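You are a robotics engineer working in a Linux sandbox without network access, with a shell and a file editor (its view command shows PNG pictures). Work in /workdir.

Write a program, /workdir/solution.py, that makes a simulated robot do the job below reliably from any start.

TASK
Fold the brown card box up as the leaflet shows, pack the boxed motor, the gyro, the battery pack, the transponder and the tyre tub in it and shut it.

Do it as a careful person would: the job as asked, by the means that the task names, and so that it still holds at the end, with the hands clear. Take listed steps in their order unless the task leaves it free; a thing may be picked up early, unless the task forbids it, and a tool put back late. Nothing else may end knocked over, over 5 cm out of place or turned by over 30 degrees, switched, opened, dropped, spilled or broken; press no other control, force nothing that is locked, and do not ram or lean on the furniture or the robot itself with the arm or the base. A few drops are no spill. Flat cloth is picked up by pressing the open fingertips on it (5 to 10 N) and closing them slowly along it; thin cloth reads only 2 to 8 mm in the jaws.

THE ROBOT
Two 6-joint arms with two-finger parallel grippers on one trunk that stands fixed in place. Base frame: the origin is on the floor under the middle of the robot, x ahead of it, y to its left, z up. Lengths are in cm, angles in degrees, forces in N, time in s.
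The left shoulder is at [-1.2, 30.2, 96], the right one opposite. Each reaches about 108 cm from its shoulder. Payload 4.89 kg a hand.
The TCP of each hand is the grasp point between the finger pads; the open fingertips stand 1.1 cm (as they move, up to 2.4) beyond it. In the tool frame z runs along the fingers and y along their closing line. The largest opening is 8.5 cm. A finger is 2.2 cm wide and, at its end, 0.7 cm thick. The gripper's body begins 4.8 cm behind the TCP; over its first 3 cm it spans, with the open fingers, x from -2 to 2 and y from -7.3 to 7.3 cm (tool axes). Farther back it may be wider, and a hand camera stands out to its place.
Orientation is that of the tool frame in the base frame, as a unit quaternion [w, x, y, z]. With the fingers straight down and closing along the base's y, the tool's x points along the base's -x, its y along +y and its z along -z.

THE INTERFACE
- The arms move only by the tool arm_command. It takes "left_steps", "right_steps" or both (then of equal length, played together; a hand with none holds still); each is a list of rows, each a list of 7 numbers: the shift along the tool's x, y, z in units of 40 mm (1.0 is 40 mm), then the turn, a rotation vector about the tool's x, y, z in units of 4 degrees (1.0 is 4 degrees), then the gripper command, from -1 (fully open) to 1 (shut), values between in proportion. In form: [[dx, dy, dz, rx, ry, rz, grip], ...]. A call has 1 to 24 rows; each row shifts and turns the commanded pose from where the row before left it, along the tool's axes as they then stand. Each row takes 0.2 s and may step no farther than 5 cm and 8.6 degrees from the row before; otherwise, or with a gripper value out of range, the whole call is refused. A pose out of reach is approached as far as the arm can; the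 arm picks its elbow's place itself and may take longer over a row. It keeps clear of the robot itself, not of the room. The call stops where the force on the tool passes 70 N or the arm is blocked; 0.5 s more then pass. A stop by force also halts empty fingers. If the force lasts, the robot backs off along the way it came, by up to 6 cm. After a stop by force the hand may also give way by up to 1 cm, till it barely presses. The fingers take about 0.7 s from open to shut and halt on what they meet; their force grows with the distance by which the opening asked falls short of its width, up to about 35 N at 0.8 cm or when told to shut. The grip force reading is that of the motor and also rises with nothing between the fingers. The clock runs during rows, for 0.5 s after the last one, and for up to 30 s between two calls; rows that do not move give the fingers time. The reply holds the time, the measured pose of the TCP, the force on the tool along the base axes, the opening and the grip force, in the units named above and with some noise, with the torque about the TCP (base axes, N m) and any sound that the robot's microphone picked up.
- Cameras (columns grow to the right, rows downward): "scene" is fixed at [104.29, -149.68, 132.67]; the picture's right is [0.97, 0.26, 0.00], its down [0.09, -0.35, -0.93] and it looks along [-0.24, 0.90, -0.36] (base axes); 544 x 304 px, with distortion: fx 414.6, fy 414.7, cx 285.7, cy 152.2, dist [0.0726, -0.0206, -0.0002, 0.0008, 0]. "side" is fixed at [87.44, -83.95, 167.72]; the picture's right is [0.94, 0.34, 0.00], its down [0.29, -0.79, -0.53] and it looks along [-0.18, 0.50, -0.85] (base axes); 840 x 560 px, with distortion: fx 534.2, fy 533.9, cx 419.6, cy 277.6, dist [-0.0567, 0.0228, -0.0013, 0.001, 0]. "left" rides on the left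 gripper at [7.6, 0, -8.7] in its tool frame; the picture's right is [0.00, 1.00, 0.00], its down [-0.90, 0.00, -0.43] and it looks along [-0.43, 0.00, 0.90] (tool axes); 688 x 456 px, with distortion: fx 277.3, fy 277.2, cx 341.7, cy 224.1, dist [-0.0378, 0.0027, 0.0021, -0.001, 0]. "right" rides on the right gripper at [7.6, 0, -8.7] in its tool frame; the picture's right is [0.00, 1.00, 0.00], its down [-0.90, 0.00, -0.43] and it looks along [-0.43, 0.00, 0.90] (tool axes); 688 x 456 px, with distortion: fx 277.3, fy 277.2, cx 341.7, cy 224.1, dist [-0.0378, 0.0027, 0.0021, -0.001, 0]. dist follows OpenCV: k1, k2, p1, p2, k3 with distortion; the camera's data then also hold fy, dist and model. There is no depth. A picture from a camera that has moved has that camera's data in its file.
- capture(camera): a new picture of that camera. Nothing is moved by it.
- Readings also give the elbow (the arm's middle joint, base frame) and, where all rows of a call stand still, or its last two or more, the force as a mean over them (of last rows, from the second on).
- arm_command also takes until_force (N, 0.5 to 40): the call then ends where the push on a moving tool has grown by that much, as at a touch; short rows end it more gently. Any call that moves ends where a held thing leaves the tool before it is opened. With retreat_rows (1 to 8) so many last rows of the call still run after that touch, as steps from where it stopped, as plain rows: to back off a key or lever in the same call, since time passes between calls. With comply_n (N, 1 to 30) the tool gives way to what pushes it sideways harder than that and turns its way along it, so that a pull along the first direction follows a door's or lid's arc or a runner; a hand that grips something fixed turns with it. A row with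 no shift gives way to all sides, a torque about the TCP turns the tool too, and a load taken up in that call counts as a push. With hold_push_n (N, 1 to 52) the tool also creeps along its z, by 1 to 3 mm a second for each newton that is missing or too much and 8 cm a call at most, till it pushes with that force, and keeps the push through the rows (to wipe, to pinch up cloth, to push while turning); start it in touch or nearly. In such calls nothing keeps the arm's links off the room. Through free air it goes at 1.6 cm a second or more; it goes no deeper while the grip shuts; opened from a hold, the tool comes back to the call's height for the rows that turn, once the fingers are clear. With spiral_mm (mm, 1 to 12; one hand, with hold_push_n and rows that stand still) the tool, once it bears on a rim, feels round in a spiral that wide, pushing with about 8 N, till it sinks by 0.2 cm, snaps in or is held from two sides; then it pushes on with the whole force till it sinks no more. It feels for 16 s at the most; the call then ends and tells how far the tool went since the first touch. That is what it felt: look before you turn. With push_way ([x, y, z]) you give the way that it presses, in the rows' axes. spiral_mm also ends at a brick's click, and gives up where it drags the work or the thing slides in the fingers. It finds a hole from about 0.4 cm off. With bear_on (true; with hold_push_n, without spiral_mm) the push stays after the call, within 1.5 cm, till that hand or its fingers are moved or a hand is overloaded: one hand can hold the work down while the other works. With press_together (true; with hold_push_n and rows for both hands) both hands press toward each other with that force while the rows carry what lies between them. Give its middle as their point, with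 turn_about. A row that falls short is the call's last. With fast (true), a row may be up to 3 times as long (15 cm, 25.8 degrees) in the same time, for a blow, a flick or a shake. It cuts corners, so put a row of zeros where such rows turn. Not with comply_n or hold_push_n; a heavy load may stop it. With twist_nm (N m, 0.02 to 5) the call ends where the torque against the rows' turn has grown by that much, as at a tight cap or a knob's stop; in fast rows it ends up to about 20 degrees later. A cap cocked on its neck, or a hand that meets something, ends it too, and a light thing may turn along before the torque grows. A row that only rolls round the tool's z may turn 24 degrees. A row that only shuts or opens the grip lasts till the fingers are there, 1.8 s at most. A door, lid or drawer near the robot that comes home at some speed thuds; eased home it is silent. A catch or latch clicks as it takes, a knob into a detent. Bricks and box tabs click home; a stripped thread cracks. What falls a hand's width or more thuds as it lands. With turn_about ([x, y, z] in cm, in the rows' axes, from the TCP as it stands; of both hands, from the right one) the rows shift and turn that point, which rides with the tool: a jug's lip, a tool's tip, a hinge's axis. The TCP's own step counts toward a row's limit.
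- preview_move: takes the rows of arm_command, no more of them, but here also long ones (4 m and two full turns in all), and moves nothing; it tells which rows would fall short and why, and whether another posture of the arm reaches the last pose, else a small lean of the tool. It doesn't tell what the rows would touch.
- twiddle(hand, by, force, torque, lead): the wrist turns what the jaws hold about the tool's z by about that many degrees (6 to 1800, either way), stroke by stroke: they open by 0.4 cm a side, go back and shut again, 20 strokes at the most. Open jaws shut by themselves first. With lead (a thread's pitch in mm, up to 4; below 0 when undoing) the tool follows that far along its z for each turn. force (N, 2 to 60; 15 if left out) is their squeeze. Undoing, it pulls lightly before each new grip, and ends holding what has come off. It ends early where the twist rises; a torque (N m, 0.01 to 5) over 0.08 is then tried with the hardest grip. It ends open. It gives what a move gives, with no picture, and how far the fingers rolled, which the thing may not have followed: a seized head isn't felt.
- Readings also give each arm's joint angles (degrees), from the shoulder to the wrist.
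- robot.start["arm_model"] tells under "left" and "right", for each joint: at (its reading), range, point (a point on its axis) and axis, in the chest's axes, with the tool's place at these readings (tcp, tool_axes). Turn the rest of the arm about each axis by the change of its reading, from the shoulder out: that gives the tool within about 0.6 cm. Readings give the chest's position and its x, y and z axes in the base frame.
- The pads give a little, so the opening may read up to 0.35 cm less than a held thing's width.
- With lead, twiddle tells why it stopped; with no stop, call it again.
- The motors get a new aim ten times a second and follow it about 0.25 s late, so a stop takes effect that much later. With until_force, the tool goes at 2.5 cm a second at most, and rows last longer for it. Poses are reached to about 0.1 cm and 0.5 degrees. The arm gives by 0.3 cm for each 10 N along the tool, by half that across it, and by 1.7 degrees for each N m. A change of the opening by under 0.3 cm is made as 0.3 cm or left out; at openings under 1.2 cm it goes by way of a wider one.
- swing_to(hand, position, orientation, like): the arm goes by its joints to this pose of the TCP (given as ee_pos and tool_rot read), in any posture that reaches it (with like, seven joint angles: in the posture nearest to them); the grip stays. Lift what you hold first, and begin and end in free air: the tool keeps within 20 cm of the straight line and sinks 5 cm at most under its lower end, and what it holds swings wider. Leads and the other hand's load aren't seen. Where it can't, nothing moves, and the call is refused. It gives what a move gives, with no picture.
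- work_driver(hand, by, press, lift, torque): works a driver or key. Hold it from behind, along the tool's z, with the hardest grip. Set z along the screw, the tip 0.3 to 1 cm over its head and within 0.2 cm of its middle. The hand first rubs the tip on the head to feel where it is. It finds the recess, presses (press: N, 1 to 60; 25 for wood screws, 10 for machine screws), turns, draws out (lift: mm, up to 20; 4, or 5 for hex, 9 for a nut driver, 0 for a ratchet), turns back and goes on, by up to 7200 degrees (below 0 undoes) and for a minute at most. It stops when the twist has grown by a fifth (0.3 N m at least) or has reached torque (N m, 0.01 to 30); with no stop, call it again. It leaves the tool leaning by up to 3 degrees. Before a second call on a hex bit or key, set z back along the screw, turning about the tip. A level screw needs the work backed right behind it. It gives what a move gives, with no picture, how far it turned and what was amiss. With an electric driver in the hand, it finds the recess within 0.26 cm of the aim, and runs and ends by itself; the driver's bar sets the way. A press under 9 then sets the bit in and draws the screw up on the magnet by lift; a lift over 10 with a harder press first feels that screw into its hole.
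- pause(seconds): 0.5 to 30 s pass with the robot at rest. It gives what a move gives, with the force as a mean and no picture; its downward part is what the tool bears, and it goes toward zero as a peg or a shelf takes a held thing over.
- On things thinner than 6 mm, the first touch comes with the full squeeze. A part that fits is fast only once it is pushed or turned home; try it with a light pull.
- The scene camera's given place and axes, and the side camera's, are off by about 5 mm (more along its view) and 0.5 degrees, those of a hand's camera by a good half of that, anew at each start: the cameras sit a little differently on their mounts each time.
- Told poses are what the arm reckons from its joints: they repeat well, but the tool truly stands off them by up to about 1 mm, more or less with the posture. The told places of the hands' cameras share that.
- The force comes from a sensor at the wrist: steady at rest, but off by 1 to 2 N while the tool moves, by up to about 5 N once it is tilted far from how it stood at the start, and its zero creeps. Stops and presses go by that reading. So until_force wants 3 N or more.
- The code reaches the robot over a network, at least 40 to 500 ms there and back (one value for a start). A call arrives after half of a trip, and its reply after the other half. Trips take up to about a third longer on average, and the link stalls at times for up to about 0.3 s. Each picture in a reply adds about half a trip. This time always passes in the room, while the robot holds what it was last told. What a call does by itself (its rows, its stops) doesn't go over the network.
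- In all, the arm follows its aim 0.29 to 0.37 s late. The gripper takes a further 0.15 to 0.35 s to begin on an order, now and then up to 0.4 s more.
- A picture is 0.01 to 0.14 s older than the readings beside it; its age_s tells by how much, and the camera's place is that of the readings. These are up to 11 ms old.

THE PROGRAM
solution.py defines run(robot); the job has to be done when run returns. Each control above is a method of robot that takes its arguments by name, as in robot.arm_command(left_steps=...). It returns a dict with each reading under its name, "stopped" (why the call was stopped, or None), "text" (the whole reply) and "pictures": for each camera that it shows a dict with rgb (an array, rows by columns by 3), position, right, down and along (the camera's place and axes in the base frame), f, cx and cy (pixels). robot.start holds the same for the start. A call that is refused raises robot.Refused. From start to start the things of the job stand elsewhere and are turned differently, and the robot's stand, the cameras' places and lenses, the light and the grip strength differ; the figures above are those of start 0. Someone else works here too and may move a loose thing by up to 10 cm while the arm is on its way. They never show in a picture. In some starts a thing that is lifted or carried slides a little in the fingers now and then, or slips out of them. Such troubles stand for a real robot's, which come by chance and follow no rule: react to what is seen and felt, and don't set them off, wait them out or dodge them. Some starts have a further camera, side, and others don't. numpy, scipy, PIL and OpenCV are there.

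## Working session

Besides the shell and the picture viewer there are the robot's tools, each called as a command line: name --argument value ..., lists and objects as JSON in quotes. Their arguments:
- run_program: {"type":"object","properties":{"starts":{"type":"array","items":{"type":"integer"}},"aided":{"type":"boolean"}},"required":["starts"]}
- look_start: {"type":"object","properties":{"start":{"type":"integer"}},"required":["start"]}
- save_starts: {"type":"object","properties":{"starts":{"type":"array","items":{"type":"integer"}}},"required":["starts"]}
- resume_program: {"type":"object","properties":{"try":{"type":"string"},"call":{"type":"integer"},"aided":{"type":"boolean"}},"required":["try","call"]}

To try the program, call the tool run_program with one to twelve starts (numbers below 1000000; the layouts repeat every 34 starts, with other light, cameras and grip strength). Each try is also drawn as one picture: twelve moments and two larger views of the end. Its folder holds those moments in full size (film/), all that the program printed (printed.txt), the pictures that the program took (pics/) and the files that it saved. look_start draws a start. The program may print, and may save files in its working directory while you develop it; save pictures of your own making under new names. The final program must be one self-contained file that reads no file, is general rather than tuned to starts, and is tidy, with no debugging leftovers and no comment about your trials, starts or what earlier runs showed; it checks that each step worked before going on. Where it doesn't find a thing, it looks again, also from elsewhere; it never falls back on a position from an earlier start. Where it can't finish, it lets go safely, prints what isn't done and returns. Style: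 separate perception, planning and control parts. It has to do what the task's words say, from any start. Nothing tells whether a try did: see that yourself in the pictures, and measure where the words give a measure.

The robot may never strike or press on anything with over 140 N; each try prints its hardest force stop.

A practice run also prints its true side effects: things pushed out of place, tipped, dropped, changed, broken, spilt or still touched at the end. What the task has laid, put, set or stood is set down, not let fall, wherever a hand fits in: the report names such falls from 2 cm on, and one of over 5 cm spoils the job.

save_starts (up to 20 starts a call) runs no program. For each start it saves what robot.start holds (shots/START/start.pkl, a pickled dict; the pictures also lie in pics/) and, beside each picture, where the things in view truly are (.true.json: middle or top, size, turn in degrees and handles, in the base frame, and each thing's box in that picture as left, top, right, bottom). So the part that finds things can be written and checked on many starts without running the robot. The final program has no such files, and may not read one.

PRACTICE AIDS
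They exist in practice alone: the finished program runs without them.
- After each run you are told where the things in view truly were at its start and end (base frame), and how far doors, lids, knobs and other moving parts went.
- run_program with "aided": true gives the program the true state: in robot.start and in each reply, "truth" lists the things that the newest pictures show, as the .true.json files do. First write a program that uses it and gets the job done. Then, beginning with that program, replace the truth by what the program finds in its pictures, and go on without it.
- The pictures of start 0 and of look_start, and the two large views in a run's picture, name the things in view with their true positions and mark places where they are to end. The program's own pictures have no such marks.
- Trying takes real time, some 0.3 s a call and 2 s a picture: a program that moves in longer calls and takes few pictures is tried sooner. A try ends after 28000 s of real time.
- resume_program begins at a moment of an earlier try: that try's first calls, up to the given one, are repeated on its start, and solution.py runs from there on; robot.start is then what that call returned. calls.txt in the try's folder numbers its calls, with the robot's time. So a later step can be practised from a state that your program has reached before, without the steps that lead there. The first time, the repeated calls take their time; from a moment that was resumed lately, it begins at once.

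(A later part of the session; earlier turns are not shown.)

```bash
cd /workdir; cat src/f_planning.py; cat src/b_box.py
```

```text
# ======================================================================================
# Planning: which hand does what, and how it gets there
# ======================================================================================

ENOUGH_ROOM = 2.5
LEAST_ROOM = 0.6
HOLD_APPROACH = 9.0
ARM_GAP = 1.0


@dataclass
class Sweep:
    """A path of one arm with the space that it takes."""
    hand: str
    path: list
    balls: tuple
    room: float


def sweep_of(room, hand, path, step=2.5, angle=12.0, slack=0.0):
    """The sweep of a path, or None if the arm cannot follow it."""
    fine = refined(path, step, angle)
    joints = joints_for(hand, [point.place for point in fine], slack)
    if np.isnan(joints).any() or (len(fine) > 1 and np.abs(np.diff(joints, axis=0)).max() > 60):
        return None
    balls = arm_balls(hand, joints, [point.width for point in fine])
    return Sweep(hand, path, balls, room.clearance(balls).min())


def is_clear(room, hand, path, blocks, slack=0.0):
    """Whether the arm can follow the path close by the blocks."""
    sweep = sweep_of(room, hand, path, 2.0, slack=slack)
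    return bool(sweep) and sweep.room > LEAST_ROOM * (1 - slack) and block_clearance(sweep.balls, blocks).min() > -0.3 - slack


def balls_at(hand, points):
    return arm_balls(hand, joints_for(hand, [point.place for point in points], slack=1.0),
                     [point.width for point in points])


def joined(*groups):
    """Several groups of balls as one posture."""
    return (np.concatenate([centres.reshape(-1, 3) for centres, _ in groups])[None],
            np.concatenate([np.tile(radii, len(centres)) for centres, radii in groups]))


def thinned(balls, spacing=2.0):
    """The postures that differ from the last kept one by more than spacing."""
    centres, radii = balls
    kept = [centres[0]]
    for posture in centres[1:]:
        if all(np.abs(posture - earlier).max() > spacing for earlier in kept):
            kept.append(posture)
    return np.array(kept), radii + spacing / 4


def standing_on(point, lean, way, roll):
    """Shut fingers that lean toward way and stand with their lowest edge over a point of a level face."""
    along = -Z * cos(lean) - heading(way) * sin(lean)
    corner = (FINGER_THICKNESS if roll % 180 else PAD_HALF_WIDTH) * sin(lean)
    return fingertip_at(point + corner * Z, along, turn(along, roll) @ heading(way + 90), 0.0)


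def flat_holds(spots):
    """Shut fingers that stand on the spots of a flat panel and lean every way, with their costs."""
    leans = [(0, way) for way in (0, 45)] + list(itertools.product((18, 32, 45), range(0, 360, 30)))
    for spot, (lean, way), roll in itertools.product(spots, leans, (0, 90, 180, 270)):
        yield (lean / (56 if roll % 180 else 90) + 0.04 * np.hypot(*(spot - np.mean(spots, 0))),
               standing_on(np.array([*spot, CARD]), lean, way, roll))


def wall_holds():
    """Shut fingers that bear on the top of the front wall, with their costs."""
    for rank, lean in enumerate(WALL_LEANS):
        yield from ((0.3 * rank, point) for point in (on_front_wall(lean), on_front_wall(lean).rolled()))


@cache
def holds_on(panel):
    """The costs and the poses of all holds on a panel."""
    costs, points = zip(*(flat_holds(HOLD_SPOTS[panel]) if panel in HOLD_SPOTS else wall_holds()))
    return np.array(costs), np.array([point.place for point in points])


def hold_room(room, hand, places, blocks, work):
    """The clearance of each holding pose, on the card and above it, from all that is about."""
    least = np.full(len(places), -np.inf)
    raised = places.copy()
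    raised[:, 2, 3] += HOLD_APPROACH
    low, high = joints_for(hand, places), joints_for(hand, raised)
    fine = np.flatnonzero(np.abs(low - high).max(1) < 40)
    if len(fine):
        balls = arm_balls(hand, low[fine], 0.0)
        least[fine] = np.minimum.reduce([room.clearance(balls), room.clearance(arm_balls(hand, high[fine], 0.0)),
                                         block_clearance(balls, blocks) + 1.0])
        fine = fine[least[fine] > LEAST_ROOM]
    if len(fine):
        finish = (work.balls[0][-1:], work.balls[1])
        least[fine] = np.minimum.reduce([least[fine], ball_clearance(arm_balls(hand, low[fine], 0.0), thinned(work.balls)),
                                         ball_clearance(arm_balls(hand, high[fine], 0.0), finish)])
    return least


def placed(path, place, rolled=False):
    return [(point.rolled() if rolled else point).moved(place) for point in path]


@dataclass
class Teamwork:
    """The hand that works a step, which way round it does, and where the other holds; all in the box's frame.

    together holds the paths, by hand, on which both go on afterwards, if any; balls are the space that they take.
    """
    hand: str
    rolled: bool
    hold: Waypoint
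    balls: tuple
    together: dict = None


def plan_fold(room, box, step):
    """Shares a fold out between the hands, or None."""
    works = [(sweep_of(room, hand, placed(step.path, box.place, rolled)), rolled) for hand in HANDS for rolled in (False, True)]
    works = sorted((pair for pair in works if pair[0] and pair[0].room > LEAST_ROOM), key=lambda pair: -pair[0].room)
    blocks = [block for folds in step.passes for block in box.folded(folds).blocks(without=(step.held,))]
    costs, places = holds_on(step.held)
    best = (-np.inf, None)
    on_table = room.inside((box.place @ places)[:, :3] @ (0, 0, tip_length(0.0), 1)) > 2.4
    for work, rolled in works:
        least = hold_room(room, other(work.hand), box.place @ places, blocks, work)
        scores = np.where(on_table & (least > LEAST_ROOM), 2 * np.minimum(least, min(work.room, ENOUGH_ROOM)) - costs, -np.inf)
        if scores.max() > best[0]:
            hold = Waypoint(places[scores.argmax()], 0.0)
            taken = joined(work.balls, balls_at(other(work.hand), [hold.moved(box.place)]))
            best = (scores.max(), Teamwork(work.hand, rolled, hold, taken))
    return best[1]


def plan_shutting(room, box):
    """Shares the shutting out between the hands, or None."""
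    best = (LEAST_ROOM, None)
    for rank, lean in enumerate(WALL_LEANS):
        lid_path, flap_path = tuck_strokes(lean)
        hold = on_front_wall(lean)
        lid_path, flap_path = refined_together([[SHUTTING.path[0], *SHUTTING.path, *lid_path],
                                                [hold.shifted(HOLD_APPROACH * Z), *[hold] * len(SHUTTING.path), *flap_path]], 3, 12)
        for hand, rolled, turned in itertools.product(HANDS, (False, True), (False, True)):
            first = sweep_of(room, hand, placed(lid_path, box.place, rolled), 9, 30)
            second = first and sweep_of(room, other(hand), placed(flap_path, box.place, turned), 9, 30)
            if second:
                apart = min(ball_clearance((one[None], first.balls[1]), (two[None], second.balls[1]))[0]
                            for one, two in zip(first.balls[0], second.balls[0]))
                score = min(first.room, second.room, apart, ENOUGH_ROOM) - 0.3 * rank
                if score > best[0]:
                    paths = [placed(path, np.eye(4), way) for path, way in zip(tuck_strokes(lean), (rolled, turned))]
                    best = (score, Teamwork(hand, rolled, hold.rolled() if turned else hold, joined(first.balls, second.balls),
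                                            dict(zip((hand, other(hand)), paths))))
    return best[1]


def plan_step(room, box, step):
    return plan_shutting(room, box) if step is SHUTTING else plan_fold(room, box, step)


def joint_leg(first, last):
    return np.linspace(first, last, 2 + int((np.abs(last - first) * (1, 1, 1, 0.5, 0.5, 0.3)).max() / 1.5))


def search_route(ends, is_free):
    """Postures that lead from one end to the other by free legs, found by growing a tree from each; or None."""
    random, trees = np.random.default_rng(0), [[[end]] for end in ends]
    for attempt in range(900):
        near, far = trees[::-1] if attempt % 2 else trees
        branch = near[int(len(near) * random.random() ** 2)]
        stride = random.choice((6, 14, 30)) * ((0, -0.3, 0, 0, 0, 0) + random.normal(size=6) * (1, 0.7, 0.7, 1, 0.7, 1))
        stop = np.clip(branch[-1] + stride, JOINT_LOW + 3, JOINT_HIGH - 8)
        if is_free(stop, stop) and is_free(branch[-1], stop):
            near.append([*branch, stop])
            meeting = min(far, key=lambda candidate: np.abs(candidate[-1] - stop).max())
            if is_free(stop, meeting[-1]):
                stops = [*branch, stop, *meeting[::-1]][::-1 if attempt % 2 else 1]
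                route = [0]
                while route[-1] < len(stops) - 1:
                    route.append(next(index for index in range(len(stops) - 1, 0, -1)
                                      if index == route[-1] + 1 or is_free(stops[route[-1]], stops[index])))
                return [stops[index] for index in route]
    return None


def plan_travel(room, hand, start, goal, blocks, other_balls=None):
    """A path through free air from one waypoint to another, or None."""
    ends = joints_for(hand, [start.place, goal.place], slack=1.0)
    if np.isnan(ends).any() or (other_balls and ball_clearance(balls_at(hand, [goal]), other_balls)[0] < 0):
        return None
    blocks = [*blocks, room.slab()]

    def free_room(joints):
        least = np.inf
        for width in {start.width, goal.width}:
            balls = arm_balls(hand, joints, width)
            least = np.minimum(least, np.minimum(room.clearance(balls), block_clearance(balls, blocks)))
            if other_balls:
                least = np.minimum(least, ball_clearance(balls, other_balls) - ARM_GAP)
        return least

    at_ends = free_room(ends) - 0.15

    def is_free(*stops):
        if np.isnan(stops).any():
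            return False
        joints = np.concatenate([joint_leg(first, last) for first, last in zip(stops, stops[1:])])
        needed = np.minimum(ENOUGH_ROOM, (at_ends + 0.04 * np.abs(joints[:, None] - ends).max(2)).min(1))
        return np.isfinite(joints_for(hand, arm_chain(hand, joints)[-1], slack=1.0)).all() and (free_room(joints) >= needed).all()

    tops = [joints_for(hand, [shifted(point.place, rise * Z) for point in (start, goal)]) for rise in (6, 12, 20, 30)]
    routes = ([ends[0], *between, ends[1]] for between in [[], *(top[part] for top in tops for part in ([0], [1], [0, 1]))])
    route = next((route for route in routes if is_free(*route)), None) or search_route(ends, is_free)
    if route is None:
        return None
    path = [start]
    for place in arm_chain(hand, np.concatenate([joint_leg(*leg) for leg in zip(route, route[1:])]))[-1][:-1]:
        if not is_near(path[-1].place, place, 2.4, 4.5):
            path.append(Waypoint(place, goal.width))
    return path[1:] + [goal]


def rest_places(room, hand, start, work, other_balls):
    """Poses for a hand that is not needed, clear of the other's work, the best first."""
    bends = ((-25, 120), (-15, 105), (0, 90), (-25, 105), (-20, 90), (-15, 80))
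    joints = np.array([(swivel, lift, elbow, lift + elbow, 90, 0)
                       for swivel in range(-70, 60, 10) for lift, elbow in bends], float)
    balls, places = arm_balls(hand, joints, OPEN), arm_chain(hand, joints)[-1]
    least = np.minimum.reduce([3 * room.clearance(balls), ball_clearance(balls, thinned(work, 4.0)) - ARM_GAP,
                               3 * ball_clearance(balls, other_balls)])
    order = np.argsort(np.linalg.norm(places[:, :3, 3] - start.place[:3, 3], axis=1) / 8 - np.minimum(least, 15))
    return [Waypoint(places[index], start.width) for index in order if least[index] > ENOUGH_ROOM][:6]


def view_places(room, hand, start, target, distance, blocks, wide=None, unlike=()):
    """Poses from which the hand's camera sees the target past its fingers, with their costs, the best first.

    wide is the direction that the long side of the picture should have, if any; unlike holds poses to keep away from.
    """
    leans = [(0, 0), *itertools.product((15, 30, 45, 58), range(0, 360, 30))]
    places, costs = [], []
    for (lean, way), roll in itertools.product(leans, range(0, 360, 30)):
        sight = -Z * cos(lean) - heading(way) * sin(lean)
        rotation = frame(sight, heading(roll)) @ turn(Y, CLEAR_SIGHT)
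        places.append(pose(target - distance * sight - rotation @ CAMERA_PLACE, rotation))
        costs.append(lean / 20 + (0 if wide is None else 4 * (1 - np.dot(wide, rotation[:, 1]) ** 2)))
    joints = joints_for(hand, places, slack=-0.5)
    fine = np.flatnonzero(np.isfinite(joints[:, 0]))
    if not len(fine):
        return []
    balls = arm_balls(hand, joints[fine], OPEN)
    fine = fine[np.minimum(room.clearance(balls), block_clearance(balls, blocks)) > 2 * ENOUGH_ROOM]
    views = [(costs[index] + gap(start.place, places[index])[1] / 150
              + sum(max(0.0, 100 - gap(place, places[index])[1]) / 25
                    + 15 * max(0.0, place[:3, 2] @ places[index][:3, 2] - cos(45)) for place in unlike),
              Waypoint(places[index], start.width)) for index in fine]
    return sorted(views, key=lambda view: view[0])


def sight_balls(view, target):
    """Balls that cover what a camera at this pose needs free to see the target."""
    eye = carry(view.place, CAMERA_PLACE)
    return np.linspace(eye, target, 6)[None], np.linspace(4, 14, 6)
# ======================================================================================
# Model of the box and of the parts
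# ======================================================================================
# The box's frame lies on the table under the middle of its floor: y points to the lid and
# x to the right side. Panels are given as they lie in the flat blank.

CARD = 0.3
CREASE_HEIGHT = CARD / 2
SIDE_X, SIDE_EDGE = 9.65, 14.8
EAR_Y, EAR_END = 7.07, 13.05
WALL_Y, WALL_HEIGHT = 7.4, 5.12
TOP_Y, INNER_Y, INNER_END = 12.5, 13.2, 18.2
LID_Y, FLAP_Y, FLAP_END = 12.52, 26.3, 30.6
WING_X, WING_EDGE, WING_MIDDLE = 9.2, 13.6, 21.0


@dataclass
class Panel:
    """The panel hangs on its parent by a crease through hinge and lies beyond it toward outward."""
    parent: str
    hinge: np.ndarray
    outward: np.ndarray
    outline: list

    @cached_property
    def axis(self):
        return np.cross(self.outward, Z)

    @cached_property
    def rim(self):
        """Points along the outline, halfway through the card, with the outline's direction at each."""
        return border([(x, y, CREASE_HEIGHT) for x, y in self.outline], 0.6)

    @cached_property
    def free_rim(self):
        points, directions = self.rim
        free = (points - self.hinge) @ self.outward > 0.6
        return points[free], directions[free]

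    @cached_property
    def dots(self):
        """Points spread over the panel."""
        corners = np.float32(self.outline)
        spans = [np.linspace(low + 0.3, high - 0.3, 2 + int((high - low) / 3.5))
                 for low, high in zip(corners.min(0), corners.max(0))]
        return np.array([(x, y, CREASE_HEIGHT) for x, y in itertools.product(*spans)
                         if cv2.pointPolygonTest(corners, (float(x), float(y)), True) > 0.2])


def box_panels():
    def panel(parent, x, y, outward, outline):
        return Panel(parent, np.array([x, y, CREASE_HEIGHT]), outward, outline)

    def strip(half_width, start, end, end_half_width=None):
        last = end_half_width or half_width
        return [(-half_width, start), (half_width, start), (last, end), (-last, end)]

    panels = {
        "floor": panel(None, 0, 0, X, strip(SIDE_X, -WALL_Y, WALL_Y)),
        "front": panel("floor", 0, -WALL_Y, -Y, strip(SIDE_X, -WALL_Y, -TOP_Y)),
        "top": panel("front", 0, -TOP_Y, -Y, strip(9.35, -TOP_Y, -INNER_Y)),
        "inner": panel("top", 0, -INNER_Y, -Y, strip(9.35, -INNER_Y, -INNER_END, 9.1)),
        "back": panel("floor", 0, WALL_Y, Y, strip(SIDE_X, WALL_Y, LID_Y)),
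        "lid": panel("back", 0, LID_Y, Y, strip(WING_X, LID_Y, FLAP_Y)),
        "flap": panel("lid", 0, FLAP_Y, Y, strip(8.8, FLAP_Y, FLAP_END, 7.6)),
    }
    for side, sign in SIDES.items():
        panels[side] = panel("floor", sign * SIDE_X, 0, sign * X, [
            (sign * x, y) for x, y in ((SIDE_X, -EAR_Y), (SIDE_EDGE, -EAR_Y), (SIDE_EDGE, EAR_Y), (SIDE_X, EAR_Y))])
        for end, way in ENDS.items():
            panels[f"{side} {end} ear"] = panel(side, sign * SIDE_X, way * EAR_Y, way * Y, [
                (sign * x, way * y) for x, y in ((10.1, EAR_Y), (14.7, EAR_Y), (14.55, 11.1), (13.4, EAR_END),
                                                 (10.1, EAR_END))])
        panels[f"{side} wing"] = panel("lid", sign * WING_X, WING_MIDDLE, sign * X, [
            (sign * x, y) for x, y in ((WING_X, 12.9), (11.7, 14.5), (WING_EDGE, 17.8), (WING_EDGE, 24.05),
                                       (WING_X, 25.75))])
    return panels


SIDES = {"left": -1, "right": 1}
ENDS = {"front": -1, "back": 1}
PANELS = box_panels()


def hanging_on(name):
    """The panel and all that turn with it."""
    return [name] + [below for child, panel in PANELS.items() if panel.parent == name for below in hanging_on(child)]


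def sprung_back(folded):
    """The angle at which a crease rests after it was folded so far."""
    return max(0.0, 0.58 * (folded - 8))


@dataclass
class Box:
    """Where the box stands, how far each crease is folded, and the places, in its frame, of the parts in it."""
    place: np.ndarray
    folds: dict = field(default_factory=dict)
    load: dict = field(default_factory=dict)

    @property
    def is_locked(self):
        return self.folds.get("inner", 0) > 45

    def folded(self, folds):
        return replace(self, folds={**self.folds, **folds})

    def at(self, place):
        return replace(self, place=place)

    def dots(self):
        motions = self.motions()
        return np.concatenate([carry(motions[name], panel.dots) for name, panel in PANELS.items()])

    def rim(self):
        motions = self.motions()
        return np.concatenate([carry(motions[name], panel.rim[0][::2]) for name, panel in PANELS.items()])

    def motions(self):
        """For each panel, what takes it from the flat blank's axes to the base frame."""
        motions = {None: self.place}
        for name, panel in PANELS.items():
            motions[name] = motions[panel.parent] @ swing(panel.hinge, panel.axis, self.folds.get(name, 0.0))
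        return motions

    def blocks(self, without=()):
        motions = self.motions()
        return [block(motions[name], (*np.min(panel.outline, 0), 0), (*np.max(panel.outline, 0), CARD))
                for name, panel in PANELS.items() if name not in without]

    def load_blocks(self, without=None):
        return [part.block(self.place @ place) for part, place in self.load.items() if part != without]


@dataclass(frozen=True)
class Part:
    """A thing to pack: its length, width and height, the range of its hue and how vivid it is at least."""
    name: str
    size: tuple
    hues: tuple
    vividness: float
    is_round: bool = False

    @cached_property
    def corners(self):
        if self.is_round:
            foot = [self.size[0] / 2 * heading(angle) for angle in range(0, 360, 20)]
        else:
            foot = [np.multiply(self.size, (x, y, 0)) / 2 for x in (-1, 1) for y in (-1, 1)]
        return np.concatenate([foot, foot + self.size[2] * Z])

    @cached_property
    def waist(self):
        """Points round the part and in its middle, at half its height."""
        hull = cv2.convexHull(np.float32(self.corners[:, :2]))[:, 0]
        return np.array([(x, y, self.size[2] / 2) for x, y in [(0, 0), *hull, *border(hull, 1.0)[0]]])

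    def outline(self, grown):
        """Points round the part's foot, so far outside it."""
        if self.is_round:
            return np.array([(self.size[0] / 2 + grown) * heading(angle) for angle in range(0, 360, 15)])
        corner = np.multiply(self.size, 0.5) + grown
        return border(corner * [(1, 1, 0), (-1, 1, 0), (-1, -1, 0), (1, -1, 0)], 0.6)[0]

    def matched(self, place, like):
        """The same place, turned as near to like as the part's symmetry allows."""
        angle = 0.0 if self.is_round else wrapped(bearing(place[:3, 0]) - bearing(like[:3, 0]), 180)
        return pose(place[:3, 3], turn(Z, angle) @ like[:3, :3])

    def block(self, place):
        return block(place, self.corners.min(0), self.corners.max(0))


PARTS = (Part("boxed motor", (4.8, 3.0, 2.4), (182, 215), 0.65), Part("gyro", (4.2, 3.2, 2.0), (12, 37), 0.8),
         Part("battery pack", (5.0, 2.6, 2.5), (130, 181), 0.33), Part("transponder", (4.6, 2.8, 2.0), (230, 285), 0.45),
         Part("tyre tub", (4.4, 4.4, 2.3), (41, 66), 0.55, is_round=True))
```

```bash
cd /workdir; cat dev/sw.py; echo ------; cat dev/sw3.py; echo -----; cat dev/sw4.py; echo ----; cat dev/w.py; cat dev/rs.sh; cat dev/res.py; cat src/a_geometry.py
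```

```text
exec(open('/workdir/dev/ld.py').read())
def state(s):
    T,w,b,parts,folds=pickle.load(open(f'/workdir/tmp/pk{s}.pkl','rb'))
    return trueroom(s),Box(b,folds),{p:parts[p.name] for p in PARTS}
if __name__=='__main__':
  for s in (4,28):
    room,box,parts=state(s)
    print(s,rel(np.eye(4),box.place),{p.name:rel(np.eye(4),q) for p,q in parts.items()})
    part=max(parts,key=lambda p:parts[p][1,3]+parts[p][0,3]); st=parts[part]
    blocks=box.blocks()
    for y in (58,56,54,52):
        row=[]
        for x in (96,98,100,102,104,106,108):
            q=pose((x,y,74),st[:3,:3]); goals=[(0,pose((95,32,74),turn(Z,a))) for a in range(0,360,45)]
            t=next(m.plan_transfers(room,part,q,goals,blocks,rough=True),None)
            row.append('T' if t else 'D' if m.plan_drag(room,part,q,blocks) else '.')
        print(y,row)
------
exec(open('/workdir/dev/sw.py').read().split("if __name__")[0])
for s in (4,28):
    room,box,parts=state(s)
    part=max(parts,key=lambda p:parts[p][1,3]+parts[p][0,3]); st=parts[part]
    t=time.time(); sl=m.plan_sweeping(room,box,st,[p.block(q) for p,q in parts.items() if p!=part])
    print(s,sl and (sl.hand,sl.room),time.time()-t)
    if sl:
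        for p in sl.path: print(p.place[:3,3],p.place[:3,2],joints_for(sl.hand,[p.place])[0].round())
for s in range(34):
    t=truth(s); room=trueroom(s); t0=time.time()
    print(s,[p.name for p in PARTS if not m.is_in_reach(room,p,pose([*t[p.name]['centre'][:2],74],turn(Z,t[p.name]['yaw'])))],round(time.time()-t0,1),end='; ')
-----
exec(open('/workdir/dev/sw.py').read().split("if __name__")[0])
from sol import *
for s in (4,28):
    room,box,parts=state(s)
    part=max(parts,key=lambda p:parts[p][1,3]+parts[p][0,3]); start=parts[part]; blocks=[p.block(q) for p,q in parts.items() if p!=part]
    raised = shifted(box.place, SWEEP_HEIGHT * Z)
    for aside, sign, roll, pitch, bulge in itertools.product((-40,-50), (-1,), (45, 55), (16, 8), (-6,-12,-18,-24)):
        push = heading(homeward(room, start) + aside)
        tilt = frame(Z, np.cross(Z, sign * push)) @ turn(Y, sign * roll) @ turn(X, -pitch)
        behind = pose(start[:3, 3] - (PART_REACH + 2.5) * push + 0.8 * Z - tilt @ (sign * WING_X, WING_MIDDLE + 1.5, 0), tilt)
        swept = shifted(behind, SWEEP_LENGTH * turn(Z, -np.clip(aside, -10, 10)) @ push)
        b=bulge*room.table[:3,1]
        flight = np.array([*airway(raised, shifted(behind, SWEEP_HEIGHT * Z), b), behind, blend(behind, swept, 0.5), swept,
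                           *airway(shifted(swept, SWEEP_HEIGHT * Z), raised, b)])
        c=clear_of_fixtures(room, box, flight); o=block_clearance(card_balls(box, flight), blocks)
        r=[]
        for path in slide_paths(box,flight):
            q=joints_for('left',[p.place for p in path]); bad=np.isnan(q[:,0]); q[bad]=0
            cl=room.clearance(arm_balls('left',q,3.)); cl[bad]=99
            r.append((np.flatnonzero(bad).tolist(),round(cl.min(),1),int(cl.argmin())))
        print(s,aside,roll,pitch,bulge,'fix',round(c.min(),1),c.argmin(),'parts',round(o.min(),1),o.argmin(),*r)
----
import json as _json, time as _time, traceback as _tb
np.set_printoptions(precision=2, suppress=True, linewidth=200)
_L=open('log.txt','a'); _S={'calls':0,'truth':{},'job':None,'clock':0}
def log(*a): _L.write(f"[{_S['calls']} {_S['clock']:.0f}s] "+' '.join(map(str,a))+'\n'); _L.flush()
_print=print
def print(*a): _print(f"[{_S['calls']}]",*a); log('PRINT',*a)
def _angles(): return {t['name'].replace('brown card box ',''):round(t['now']) for t in _S.get('now',[]) if 'now' in t}
def _boxerr(box):
    b=_S['truth'].get('brown card box')
    if not b or box is None: return ''
    return f"boxerr {carry(np.linalg.inv(box.place),b['centre'])[:2]} {wrapped(b['yaw']-bearing(box.place[:3,0])):.1f}"
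def _rel(job,p):
    M=np.linalg.inv(job.room.table)@p; return f"({M[0,3]:.1f},{M[1,3]:.1f},{bearing(M[:3,0]):.0f})"
def _wrap(owner,name,before=None,after=None):
    f=getattr(owner,name) if not isinstance(owner,dict) else owner[name]
    def g(*a,**k):
        if before: log(name,before(*a,**k))
        t=_time.process_time()
        try: r=f(*a,**k)
        except Trouble as e: log(name,'TROUBLE',e); raise
        if after: log(name,'->',after(r,*a,**k),f'cpu{_time.process_time()-t:.0f}')
        return r
    if isinstance(owner,dict): owner[name]=g
    else: setattr(owner,name,g)
def _parterr(part,place):
    t=_S['truth'].get(part.name)
    return f"{part.name} err {np.array(t['centre'][:2])-place[:2,3]} {wrapped(t['yaw']-bearing(place[:3,0]),180):.0f}" if t else part.name
_G=globals()
_wrap(Job,'survey',None,lambda r,j,*a,**k:_boxerr(j.box)+' at '+_rel(j,j.box.place)+' '+'; '.join(_parterr(p,q) for p,q in j.loose.items()))
_wrap(Job,'check_place',None,lambda r,j,h,*a,**k:h+' '+_boxerr(j.box))
_wrap(Job,'check_fold',None,lambda r,j,*a,**k:_boxerr(j.box))
_wrap(Job,'slide',lambda j,s,*a:s.hand+' from '+_rel(j,j.box.place),lambda r,j,s,*a:_rel(j,j.box.place)+_boxerr(j.box))
_wrap(Job,'settle_in',None,lambda r,j:_boxerr(j.box))
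_wrap(Job,'take_up',lambda j,s:'======== '+s.title,lambda r,j,s:f"{r.hand} rolled {r.rolled} hold {r.hold.place[:3,3]} lean {np.degrees(np.arccos(min(1,-r.hold.place[2,2]))):.0f}")
_wrap(Job,'carry_out',lambda j,t,*a,**k:f"======== {t.part.name} {t.hand} lean {np.degrees(np.arccos(min(1,-t.grasp.place[2,2]))):.0f} h{t.height} {_rel(j,t.start)} > {_rel(j,t.goal)} {k}",lambda r,j,t,*a,**k:_parterr(t.part,t.goal))
_wrap(_G,'fold_state',None,lambda r,p,room,box,name,*a,**k:f"{ {k:round(v) for k,v in r.items()} } n{len(p)} truth { {k:v for k,v in _angles().items() if v} }")
_wrap(Hands,'pinch_home',None,lambda r,*a:r)
_wrap(_G,'plan_place',None,lambda r,room,box,steps,*a:f"{len(steps)} steps "+(_rel(_S['job'],r[0]) if r else 'none'))
_wrap(_G,'calibrate',None,lambda r,p,room,box,mo:f"n{len(p)} {r[1]} "+_boxerr(r[0])+str({c:(M[:3,3],turn_between(np.eye(4),M)) for c,M in mo.items()}))
_wrap(_G,'find_part',None,lambda r,pics,room,box,part,*a:(pics[-1].camera if pics else 'no')+' '+(_parterr(part,r) if r is not None else part.name+' none'))
_wrap(Hands,'lift_edge',None,lambda r,s,h,c,place,*a:f"felt {(np.linalg.inv(place)@r[0])[:2,3]} {r[1]}")
_wrap(Hands,'meet_edge',None,lambda r,s,h,e,o,*a:f"z{s.arms.place(h)[2,3]-74:.2f} out {r:.2f} F {(s.arms.force(h)-a[1])@o:.1f} {(s.arms.force(h)-a[1])[2]:.1f} over {-s.room.inside(e.place[:3,3]+OPEN/2*o):.1f}")
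_wrap(Arms,'press',None,lambda r,s,h,way,force,unl,*a,**k:f"{h} {r} want {force} got {-np.dot(s.force(h)-unl,way):.1f}")
_wrap(Arms,'grip',None,lambda r,s,h,w,*a,**k:f"{h} {w:.1f} got {s.width(h)}")
_cf=Job.check_fold
def _cf2(s,step,o):
    try: _cf(s,step,o)
    finally:
        if step is SHUTTING:
            un=[]
            for k in range(1):
                for p in s.view(carry(s.box.place,(0,0,4)),30,unlike=un): un.append(s.arms.place(p.camera))
            log('extra views',_angles())
Job.check_fold=_cf2
_init=Job.__init__
def _ji(s,robot): _S['job']=s; _init(s,robot)
Job.__init__=_ji
_run=run
def _spy(robot):
    for nm in('arm_command','capture'):
        def f(_o=getattr(robot,nm),_n=nm,**k):
            r=_o(**k); _S['calls']+=1; _S['clock']=r.get('clock',_S['clock'])
            if _n=='capture':
                _S['now']=r.get('truth') or []
                for t in _S['now']: _S['truth'][t['name']]=t
                open('truth.jsonl','a').write(_json.dumps([_S['calls'],_S['now']])+'\n')
            else:
                fs={h:np.round(r[h+'_force'],0) for h in HANDS if k.get(h+'_steps')}
                if r['stopped']: log('STOP',r['stopped'][:150],fs)
                elif any(np.linalg.norm(v)>45 for v in fs.values()): log('FORCE',fs)
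                for l in r['text'].split('\n'):
                    if not re.match(r'(left|right)[_ ](ee_pos|tool_rot|mean|force|torque|width|grasp|joint|elbow)|chest|clock|hardest|stops so|truth',l) and len(l)>3 and not r['stopped']: log('TXT',l[:170],*([r[h+'_joint angles'] for h in HANDS] if 'short' in l else []))
            return r
        setattr(robot,nm,f)
def run(robot):
    _spy(robot)
    try: _run(robot)
    except Exception: log(_tb.format_exc()); raise
    log('END cpu',_time.process_time())
_wrap(Hands,'feel_level',None,lambda r,*a:f"{r}"[:6])
_wrap(Job,'draw_near',lambda j,p:f"======== {p.name} {_rel(j,j.loose[p])}",lambda r,j,p:f"{r} {_rel(j,j.place_of(p))} "+_parterr(p,j.place_of(p)))
#!/bin/bash
cd /workdir/dev; python res.py "$@" && ./mk.sh dev/w.py dev/_res.py $EXTRA
"""dev/res.py run call nsteps_done [dx dy dyaw] [stop_after_n] -> dev/_res.py"""
from tl import *
import re
run,call,done=sys.argv[1],int(sys.argv[2]),int(sys.argv[3]); err=eval(sys.argv[4]) if len(sys.argv)>4 else (0,0,0); stop=int(sys.argv[5]) if len(sys.argv)>5 else 99
st=int(run.split('start')[1]); room=trueroom(st); state={}
chain=[run]
while os.path.exists(f'/workdir/runs/{chain[0]}/parent'): chain.insert(0,open(f'/workdir/runs/{chain[0]}/parent').read().split()[0])
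mo={}
for k,r in enumerate(chain):
    off=int(open(f'/workdir/runs/{r}/parent').read().split()[1]) if k else 0
    lim=int(open(f'/workdir/runs/{chain[k+1]}/parent').read().split()[1]) if k+1<len(chain) else call
    for l in open(f'/workdir/runs/{r}/truth.jsonl'):
        n,T=json.loads(l)
        if n<=lim:
            for t in T: state[t['name']]=t
    for c,t,q in re.findall(r"'(left|right)': \(array\(\[(.*?)\]\), array\(\[(.*?)\]\)",open(f'/workdir/runs/{r}/log.txt').read()): mo[c]=mount(eval(t),eval(q)).tolist()
C=callpics(chain[0]); c=int(re.findall(r'\[(\d+) \d+s\] calibrate',open(f'/workdir/runs/{chain[0]}/log.txt').read())[-1]); warm={k:float(v) for k,v in usual_warmths([pic(C[n]) for n in C if n<=c][-4:],room).items()}
P=lambda n:pose([*state[n]['centre'][:2],74],turn(Z,state[n]['yaw']))
box=moved_on_table(P('brown card box'),-np.array(err,float))
parts={p.name:P(p.name).tolist() for p in PARTS}
open('/workdir/dev/_res.py','w').write(f'''
_S['calls']={call}
find_room=lambda p:Room(np.array({room.table.tolist()}),np.array({room.leaflet.tolist()}))
_ji2=Job.__init__
def _ji3(s,robot):
    robot.start.setdefault('pictures',{{}}); _ji2(s,robot); s.mounts={{c:np.array(M) for c,M in {mo}.items()}}
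    folds={{}}
    for step in s.steps[:{done}]: folds.update(step.result)
    s.box=Box(np.array({box.tolist()}),folds); s.steps=s.steps[{done}:]; s.warmths={warm}
    for p in PARTS:
        M=np.array({parts}[p.name]); R=np.linalg.inv(s.box.place)@M
        if abs(R[0,3])<9 and abs(R[1,3])<7: s.box.load[p]=shifted(R,CARD*Z); s.offered.add(p)
        else: s.loose[p]=M
Job.__init__=_ji3
Job.settle_in=lambda s:None
_fold=Job.fold
def _fold2(s):
    if len(FOLDING)+2-len(s.steps)>={stop}: raise SystemExit
    _fold(s)
Job.fold=_fold2
_run2=run
def run(robot):
    open('parent','w').write('{run} {call}')
    try: _run2(robot)
    except SystemExit: pass
''')
"""Folds the card box as its leaflet shows, packs the five parts in it and shuts it.

Lengths are in cm, angles in degrees and forces in N; poses are 4 x 4 matrices.
"""
import itertools
import re
from collections import Counter
from contextlib import suppress
from dataclasses import dataclass, field, replace
from functools import cache, cached_property

import cv2
import numpy as np
from scipy.optimize import least_squares
from scipy.spatial.transform import Rotation

X, Y, Z = np.eye(3)
HANDS = ("left", "right")


class Trouble(Exception):
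    """A step that cannot be done or did not work."""


# ======================================================================================
# Geometry
# ======================================================================================

def sin(degrees):
    return np.sin(np.radians(degrees))


def cos(degrees):
    return np.cos(np.radians(degrees))


def bearing(vector):
    return float(np.degrees(np.arctan2(vector[1], vector[0])))


def heading(degrees):
    return np.array([cos(degrees), sin(degrees), 0.0])


def wrapped(degrees, period=360.0):
    return (degrees + period / 2) % period - period / 2


def unit(vector):
    vector = np.asarray(vector, float)
    return vector / np.linalg.norm(vector)


def turn(axis, degrees):
    return cv2.Rodrigues(unit(axis) * np.radians(degrees))[0]


def pose(position, rotation=np.eye(3)):
    result = np.eye(4)
    result[:3, :3], result[:3, 3] = rotation, position
    return result


def swing(point, axis, degrees):
    """The motion that turns space about the line through point."""
    rotation = turn(axis, degrees)
    return pose(point - rotation @ point, rotation)


def frame(z, y):
    """The rotation with this z axis whose y axis lies nearest to y."""
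    z = unit(z)
    y = unit(y - z * np.dot(y, z))
    return np.column_stack([np.cross(y, z), y, z])


def carry(motion, points):
    return np.asarray(points, float) @ motion[:3, :3].T + motion[:3, 3]


def shifted(place, by):
    return pose(place[:3, 3] + by, place[:3, :3])


def moved_on_table(place, change):
    """The place shifted along its own x and y, and turned about the upright."""
    return place @ pose((change[0], change[1], 0), turn(Z, change[2]))


def border(corners, spacing):
    """Points along a polygon's sides, with the direction of the side at each."""
    corners = np.asarray(corners, float)
    points, directions = [], []
    for start, end in zip(corners, np.roll(corners, -1, 0)):
        count = max(1, round(np.linalg.norm(end - start) / spacing))
        points.append(start + np.outer((np.arange(count) + 0.5) / count, end - start))
        directions.append(np.tile(unit(end - start), (count, 1)))
    return np.concatenate(points), np.concatenate(directions)


def turn_between(start, end):
    """The rotation vector, in degrees and in the axes of start, that leads to end."""
    return np.degrees(Rotation.from_matrix(start[:3, :3].T @ end[:3, :3]).as_rotvec())


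def gap(start, end):
    return np.linalg.norm(end[:3, 3] - start[:3, 3]), np.linalg.norm(turn_between(start, end))


def is_near(start, end, length, angle):
    return all(np.less(gap(start, end), (length, angle)))


def blend(start, end, share):
    rotation = Rotation.from_rotvec(np.radians(turn_between(start, end)) * share).as_matrix()
    return pose(start[:3, 3] + share * (end[:3, 3] - start[:3, 3]), start[:3, :3] @ rotation)
```

```bash
cd /workdir; ls shots/4 shots/4/pics; cat dev/ld.py; ls runs | grep -E "start(4|28)$"; cat src/c_arm.py
```

```text
shots/4:
pics
start.pkl

shots/4/pics:
000_left.json
000_left.png
000_left.true.json
000_right.json
000_right.png
000_right.true.json
000_scene.json
000_scene.png
000_scene.true.json
000_side.json
000_side.png
000_side.true.json
import sys,types,pickle,time,glob,json,os
os.environ.setdefault('OMP_NUM_THREADS','1')
sys.path.insert(0,'/workdir/dev')
import numpy as np, cv2
from vis import truth,loadpic
m=types.ModuleType('sol'); sys.modules['sol']=m
exec(compile('\n\n'.join(open(f).read() for f in sorted(glob.glob('/workdir/src/*.py'))),'/workdir/tmp/all.py','exec'),m.__dict__)
open('/workdir/tmp/all.py','w').write('\n\n'.join(open(f).read() for f in sorted(glob.glob('/workdir/src/*.py'))))
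from sol import *
np.set_printoptions(precision=2,suppress=True,linewidth=200)
def startpics(s,side=False):
    d=pickle.load(open(f'/workdir/shots/{s}/start.pkl','rb'))
    return [Picture(c,p) for c,p in d['pictures'].items() if side or c!='side']
D={1:10,3:10,9:10,16:10,23:5,26:5}
def truetable(s): s%=34; return pose(74*Z,turn(Z,0 if s in(4,11,26,28) else -45))@pose([20,15+D.get(s,0),0])
def trueleaf(s):
    l=truth(s%34).get("card box leaflet")
    if not l: return truetable(s)@pose((50,34.8,0))
    R=turn(Z,l['yaw']); c=np.array([*l['centre'][:2],74.])
    return pose(c,R)@pose((0,-7.2,0))
def trueroom(s): return Room(truetable(s),trueleaf(s))
def runpics(run,first=1,last=9999):
    out=[]
    for f in sorted(glob.glob(f'/workdir/runs/{run}/pics/[0-9][0-9][0-9]*_*.png')):
        n,c=os.path.basename(f)[:-4].split('_')[:2]
        if first<=int(n)<=last: p=Picture(c,loadpic(f)); p.n=int(n); out.append(p)
    return out
def rel(A,B):
    M=np.linalg.inv(A)@B; return np.array([M[0,3],M[1,3],bearing(M[:3,0])])
def callpics(run):
    """pictures by call number"""
    calls=[int(l.split()[0]) for l in open(f'/workdir/runs/{run}/calls.txt') if 'capture' in l]
    fs=[f for f in sorted(glob.glob(f'/workdir/runs/{run}/pics/[0-9][0-9][0-9]*_*.png'),key=lambda f:int(os.path.basename(f).split('_')[0])) if not os.path.basename(f).startswith('000')]
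    return dict(zip(calls[-len(fs):],fs))
def pic(f,mounts={},warm={}):
    c=os.path.basename(f)[:-4].split('_')[1]; return Picture(c,loadpic(f),mounts.get(c,np.eye(4)),warm.get(c))
def mount(t,r): return pose(t,Rotation.from_rotvec(r,degrees=True).as_matrix())
def overlay(p,box,marks=True,room=None,col=(0,255,0)):
    im=np.uint8(p.rgb[:,:,::-1]).copy(); M=box.motions()
    for n,pa in PANELS.items():
        for u in p.project(carry(M[n],pa.rim[0])):
            if np.isfinite(u).all(): cv2.circle(im,tuple(np.int32(u*16)),12,col,-1,cv2.LINE_AA,4)
    if marks:
        for u in m.outline_marks(p,p.cardness(room),box,5)[1]: cv2.circle(im,tuple(np.int32(u*16)),24,(0,0,255),-1,cv2.LINE_AA,4)
    return im
def sheet(ims,cols=3,s=.7,labels=None,out='/workdir/tmp/m.png'):
    ims=[cv2.resize(i,(int(688*s),int(456*s)),interpolation=cv2.INTER_AREA) for i in ims]
    for i,l in zip(ims,labels or []): cv2.putText(i,str(l),(5,18),0,.6,(255,0,255),2)
    while len(ims)%cols: ims.append(ims[0]*0)
    cv2.imwrite(out,np.vstack([np.hstack(ims[i:i+cols]) for i in range(0,len(ims),cols)]))
def folds_after(n):
    f={}
    for s in FOLDING[:n]: f.update(s.result)
    return f
039_start28
039_start4
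044_start4
046_start4
047_start4
048_start4
049_start4
050_start4
051_start4
052_start4
053_start4
054_start4
055_start4
056_start4
057_start4
058_start4
059_start4
# ======================================================================================
# Model of the arms and the room
# ======================================================================================

TABLE_HEIGHT = 74.0
OPEN = 8.5
PAD_HALF_WIDTH, FINGER_THICKNESS = 1.1, 0.7
UPPER_ARM, FOREARM, SHOULDER_SHIFT, WRIST_SHIFT, WRIST_LINK, TOOL_LENGTH = 42.5, 39.2, 13.8, 13.35, 10.0, 24.21
MIRROR = {"left": -1.0, "right": 1.0}
SHOULDER = {"left": np.array([6.0, 42.0, 96.0]), "right": np.array([6.0, -42.0, 96.0])}
JOINT_LOW = np.array([-120.0, -70.0, 16.0, -55.0, 14.0, -171.0])
JOINT_HIGH = np.array([120.0, 100.0, 143.0, 262.0, 164.0, 171.0])
JOINT_SLACK = np.array([8.0, 8.0, 17.0, 8.0, 5.0, 3.0])
FINGER_BALLS, CAMERA_BALL = 4, 19
CAMERA_PLACE, CLEAR_SIGHT = np.array([7.6, 0.0, -8.7]), 11.5


def other(hand):
    return HANDS[1 - HANDS.index(hand)]


def tip_length(width):
    """How far the fingertips stand beyond the TCP at this opening."""
    return np.sqrt(5.715 ** 2 - (np.asarray(width) / 2 - 0.54) ** 2) - 3.25


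@dataclass
class Waypoint:
    """A pose of the TCP with the opening of the fingers."""
    place: np.ndarray
    width: float

    def moved(self, motion):
        return Waypoint(motion @ self.place, self.width)

    def shifted(self, by):
        return Waypoint(shifted(self.place, by), self.width)

    def opened(self, width):
        return Waypoint(self.place, width)

    def drawn_back(self, by):
        return self.shifted(-by * self.place[:3, 2])

    def rolled(self):
        """The same grip with the two fingers changed over."""
        return Waypoint(self.place @ pose(np.zeros(3), turn(Z, 180)), self.width)


def fingertip_at(point, along, closing, width, finger=0):
    """Puts the end of one pad (finger 1 or -1), or the middle between them (0), at a point."""
    rotation = frame(along, closing)
    return Waypoint(pose(point - rotation @ [0, finger * width / 2, tip_length(width)], rotation), width)


def refined_together(paths, step, angle):
    """Paths of one length, with waypoints added in step so that none lies farther than step or angle from the last."""
    results = [[path[0]] for path in paths]
    for index in range(len(paths[0]) - 1):
        legs = [path[index:index + 2] for path in paths]
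        count = int(np.max([np.divide(gap(start.place, end.place), (step, angle)) for start, end in legs]) - 1e-6) + 1
        for result, (start, end) in zip(results, legs):
            result += [Waypoint(blend(start.place, end.place, share), start.width + share * (end.width - start.width))
                       for share in np.arange(1, count) / count] + [end]
    return results


def refined(path, step, angle):
    return refined_together([path], step, angle)[0]


def arm_plane(hand, swivel):
    """The way that the arm points, and the way from it to the robot's middle."""
    angle = MIRROR[hand] * swivel
    zero = np.zeros_like(angle)
    return (np.stack([cos(angle), sin(angle), zero], -1),
            MIRROR[hand] * np.stack([-sin(angle), cos(angle), zero], -1))


def arm_chain(hand, joints):
    """Points and directions along the arm, and the TCP's poses, for rows of six joint angles."""
    out, inward = arm_plane(hand, joints[:, 0])

    def pointing(angle):
        return out * sin(angle)[:, None] + Z * cos(angle)[:, None]

    pitch = joints[:, 1] + joints[:, 2] - joints[:, 3] + 90
    link = pointing(pitch)
    elbow = SHOULDER[hand] + UPPER_ARM * pointing(joints[:, 1])
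    wrist = elbow + FOREARM * pointing(joints[:, 1] + joints[:, 2])
    along = pointing(pitch + 90) * sin(joints[:, 4:5]) + inward * cos(joints[:, 4:5])
    roll = MIRROR[hand] * joints[:, 5:6]
    x_axis = -link * cos(roll) - np.cross(along, link) * sin(roll)
    places = np.tile(np.eye(4), (len(joints), 1, 1))
    places[:, :3, :3] = np.stack([x_axis, np.cross(along, x_axis), along], -1)
    places[:, :3, 3] = wrist + WRIST_SHIFT * inward + WRIST_LINK * link + TOOL_LENGTH * along
    return elbow, wrist, inward, link, places


def joints_for(hand, places, slack=0.0):
    """Joint angles for poses of the TCP; rows of NaN where the arm cannot work in comfort, or with slack 1, at all."""
    places = np.asarray(places)
    along = places[:, :3, 2]
    centre = places[:, :3, 3] - TOOL_LENGTH * along - SHOULDER[hand]
    with np.errstate(invalid="ignore"):
        aside = np.arcsin(WRIST_SHIFT / np.hypot(centre[:, 0], centre[:, 1]))
        swivel = np.degrees(MIRROR[hand] * np.arctan2(centre[:, 1], centre[:, 0]) - aside)
        out, inward = arm_plane(hand, swivel)
        pitch = np.degrees(np.arctan2((along * out).sum(1), along[:, 2])) - 90
        link = out * sin(pitch)[:, None] + Z * cos(pitch)[:, None]
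        wrist = centre - WRIST_LINK * link
        ahead, above = (wrist * out).sum(1), wrist[:, 2]
        straightness = (ahead ** 2 + above ** 2 - UPPER_ARM ** 2 - FOREARM ** 2) / (2 * UPPER_ARM * FOREARM)
        elbow = np.degrees(np.arccos(np.where(straightness < 1.04, np.minimum(straightness, 1), np.nan)))
        lift = np.degrees(np.arctan2(ahead, above)
                          - np.arctan2(FOREARM * sin(elbow), UPPER_ARM + FOREARM * cos(elbow)))
        x_axis = places[:, :3, 0]
        roll = np.arctan2(-(x_axis * np.cross(along, link)).sum(1), -(x_axis * link).sum(1))
        joints = np.stack([swivel, lift, elbow, (lift + elbow - pitch + 166.5) % 360 - 76.5,
                           np.degrees(np.arccos((along * inward).sum(1))),
                           MIRROR[hand] * np.degrees(roll)], -1)
        spare = np.minimum(joints - JOINT_LOW, JOINT_HIGH - joints) + slack * JOINT_SLACK
        fine = (spare > 0).all(1) & (ahead > 20 - 2 * slack)
    joints[~fine] = np.nan
    return joints


def gripper_balls(widths):
    """Balls in the tool frame that cover the gripper and its camera; the fingers come first."""
    half, tip = widths / 2, tip_length(widths)
    knuckle, crank = (half + 1.7, tip - 5.2), (5.6 + 0.24 * half, -6.4 - 0.56 * half)
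    paired = [(half + 0.5, tip - 1.0, 1.15), (half + 0.9, tip - 3.0, 1.4), (*knuckle, 1.7), (*crank, 1.3),
              ((knuckle[0] + crank[0]) / 2, (knuckle[1] + crank[1]) / 2, 1.5), (2.0, -7.2, 2.4)]
    balls = [(0, side * y, z, radius) for y, z, radius in paired for side in (1, -1)]
    balls += [(0, 0, z, 4.1) for z in (-11.5, -15.0, -19.5, -24.2, -28.0)]
    balls += [(-4.4, 0, -10.3, 2.6), (5.2, 0, -11.3, 1.4), (8.3, 0, -10.0, 2.3)]
    centres = np.stack([np.stack(np.broadcast_arrays(widths, *ball[:3])[1:], -1) for ball in balls], 1)
    return centres, np.array([ball[3] for ball in balls])


def arm_balls(hand, joints, widths):
    """Centres (postures x balls x 3) and radii of balls that cover the whole arm."""
    elbow, wrist, inward, link, places = arm_chain(hand, joints)
    local, radii = gripper_balls(np.broadcast_to(np.asarray(widths, float), len(joints)))
    gripper = np.einsum("nij,nkj->nki", places[:, :3, :3], local) + places[:, None, :3, 3]
    shoulder = np.broadcast_to(SHOULDER[hand], elbow.shape)
    links = [(wrist + WRIST_SHIFT * inward + at * link, 4.2) for at in (-2.5, 2.0, 6.0)]
    links += [(wrist + at * inward, 4.3) for at in (-2.5, 3.0, 8.0)]
    links += [(wrist + share * (elbow - wrist), 4.6) for share in np.arange(0.14, 0.9, 0.14)]
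    links += [(elbow + at * inward, 6.4) for at in (0.0, 6.0, 12.5, 18.7)]
    links += [(elbow + share * (shoulder - elbow) + SHOULDER_SHIFT * inward, 6.2) for share in (0.2, 0.4, 0.6, 0.8, 1.0)]
    links += [(shoulder, 8.0), (shoulder - 10 * Z, 8.0)]
    return (np.concatenate([gripper, np.stack([centre for centre, _ in links], 1)], 1),
            np.concatenate([radii, [radius for _, radius in links]]))


def block(place, low, high):
    """A cuboid given by two corners in the axes of place: its middle's pose and its half sizes."""
    low, high = np.asarray(low, float), np.asarray(high, float)
    return place @ pose((low + high) / 2), np.abs(high - low) / 2


def block_clearance(balls, blocks):
    """For each posture, the least distance between its balls and the blocks."""
    centres, radii = balls
    least = np.full(len(centres), np.inf)
    for place, half in blocks:
        outside = np.maximum(np.abs((centres - place[:3, 3]) @ place[:3, :3]) - half, 0)
        least = np.minimum(least, (np.sqrt((outside ** 2).sum(-1)) - radii).min(1))
    return least


def ball_clearance(balls, others):
    """For each posture, the least distance between its balls and all postures of the others."""
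    centres, radii = balls
    far, far_radii = others[0].reshape(-1, 3), np.tile(others[1], len(others[0]))
    least = []
    for part in np.array_split(centres, 1 + centres.size * len(far) // 6_000_000):
        squares = (part ** 2).sum(-1)[..., None] + (far ** 2).sum(-1) - 2 * part @ far.T
        least.append(((np.sqrt(np.maximum(squares, 0)) - far_radii).min(2) - radii).min(1))
    return np.concatenate(least)


@dataclass
class Room:
    """The table's frame has its origin at a front corner, x along the front edge and y toward the wall."""
    table: np.ndarray
    leaflet: np.ndarray

    LENGTH, DEPTH, WALL = 100.0, 50.0, 50.2
    LEAFLET_SIZE, LEAFLET_LEAN = (42.0, 30.4), 18.0

    @property
    def top(self):
        return self.table[2, 3]

    def inside(self, points):
        """How far points lie inside the rim of the table top."""
        x, y, _ = np.moveaxis(carry(np.linalg.inv(self.table), points), -1, 0)
        return np.minimum(np.minimum(x, self.LENGTH - x), np.minimum(y, self.DEPTH - y))

    def fixtures(self):
        width, height = self.LEAFLET_SIZE
        sheet = self.leaflet @ pose(np.zeros(3), turn(X, -self.LEAFLET_LEAN))
        return [block(self.table, (-150, self.WALL, -100), (250, self.WALL + 50, 200)),
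                block(sheet, (-width / 2, 0, 0), (width / 2, 15, height))]

    def slab(self):
        return block(self.table, (0, 0, -4), (self.LENGTH, self.DEPTH, 0))

    def clearance(self, balls):
        """The least distance of each posture from the wall, the leaflet, the table and the robot itself."""
        centres, radii = balls
        above_table = 3 * ((centres[:, FINGER_BALLS:, 2] - radii[FINGER_BALLS:]).min(1) - self.top)
        chest = [block(np.eye(4), (-11, -57, 60), (20, 57, 79.8))]
        ends = [0, 1, CAMERA_BALL]
        own_shoulder = np.linalg.norm(centres[:, ends, None] - centres[:, None, -3:], axis=-1) - radii[ends, None] - radii[-3:]
        return np.minimum.reduce([above_table, block_clearance(balls, self.fixtures()), own_shoulder.min((1, 2)) - 1.5,
                                  block_clearance((centres[:, :-2], radii[:-2]), chest)])
```

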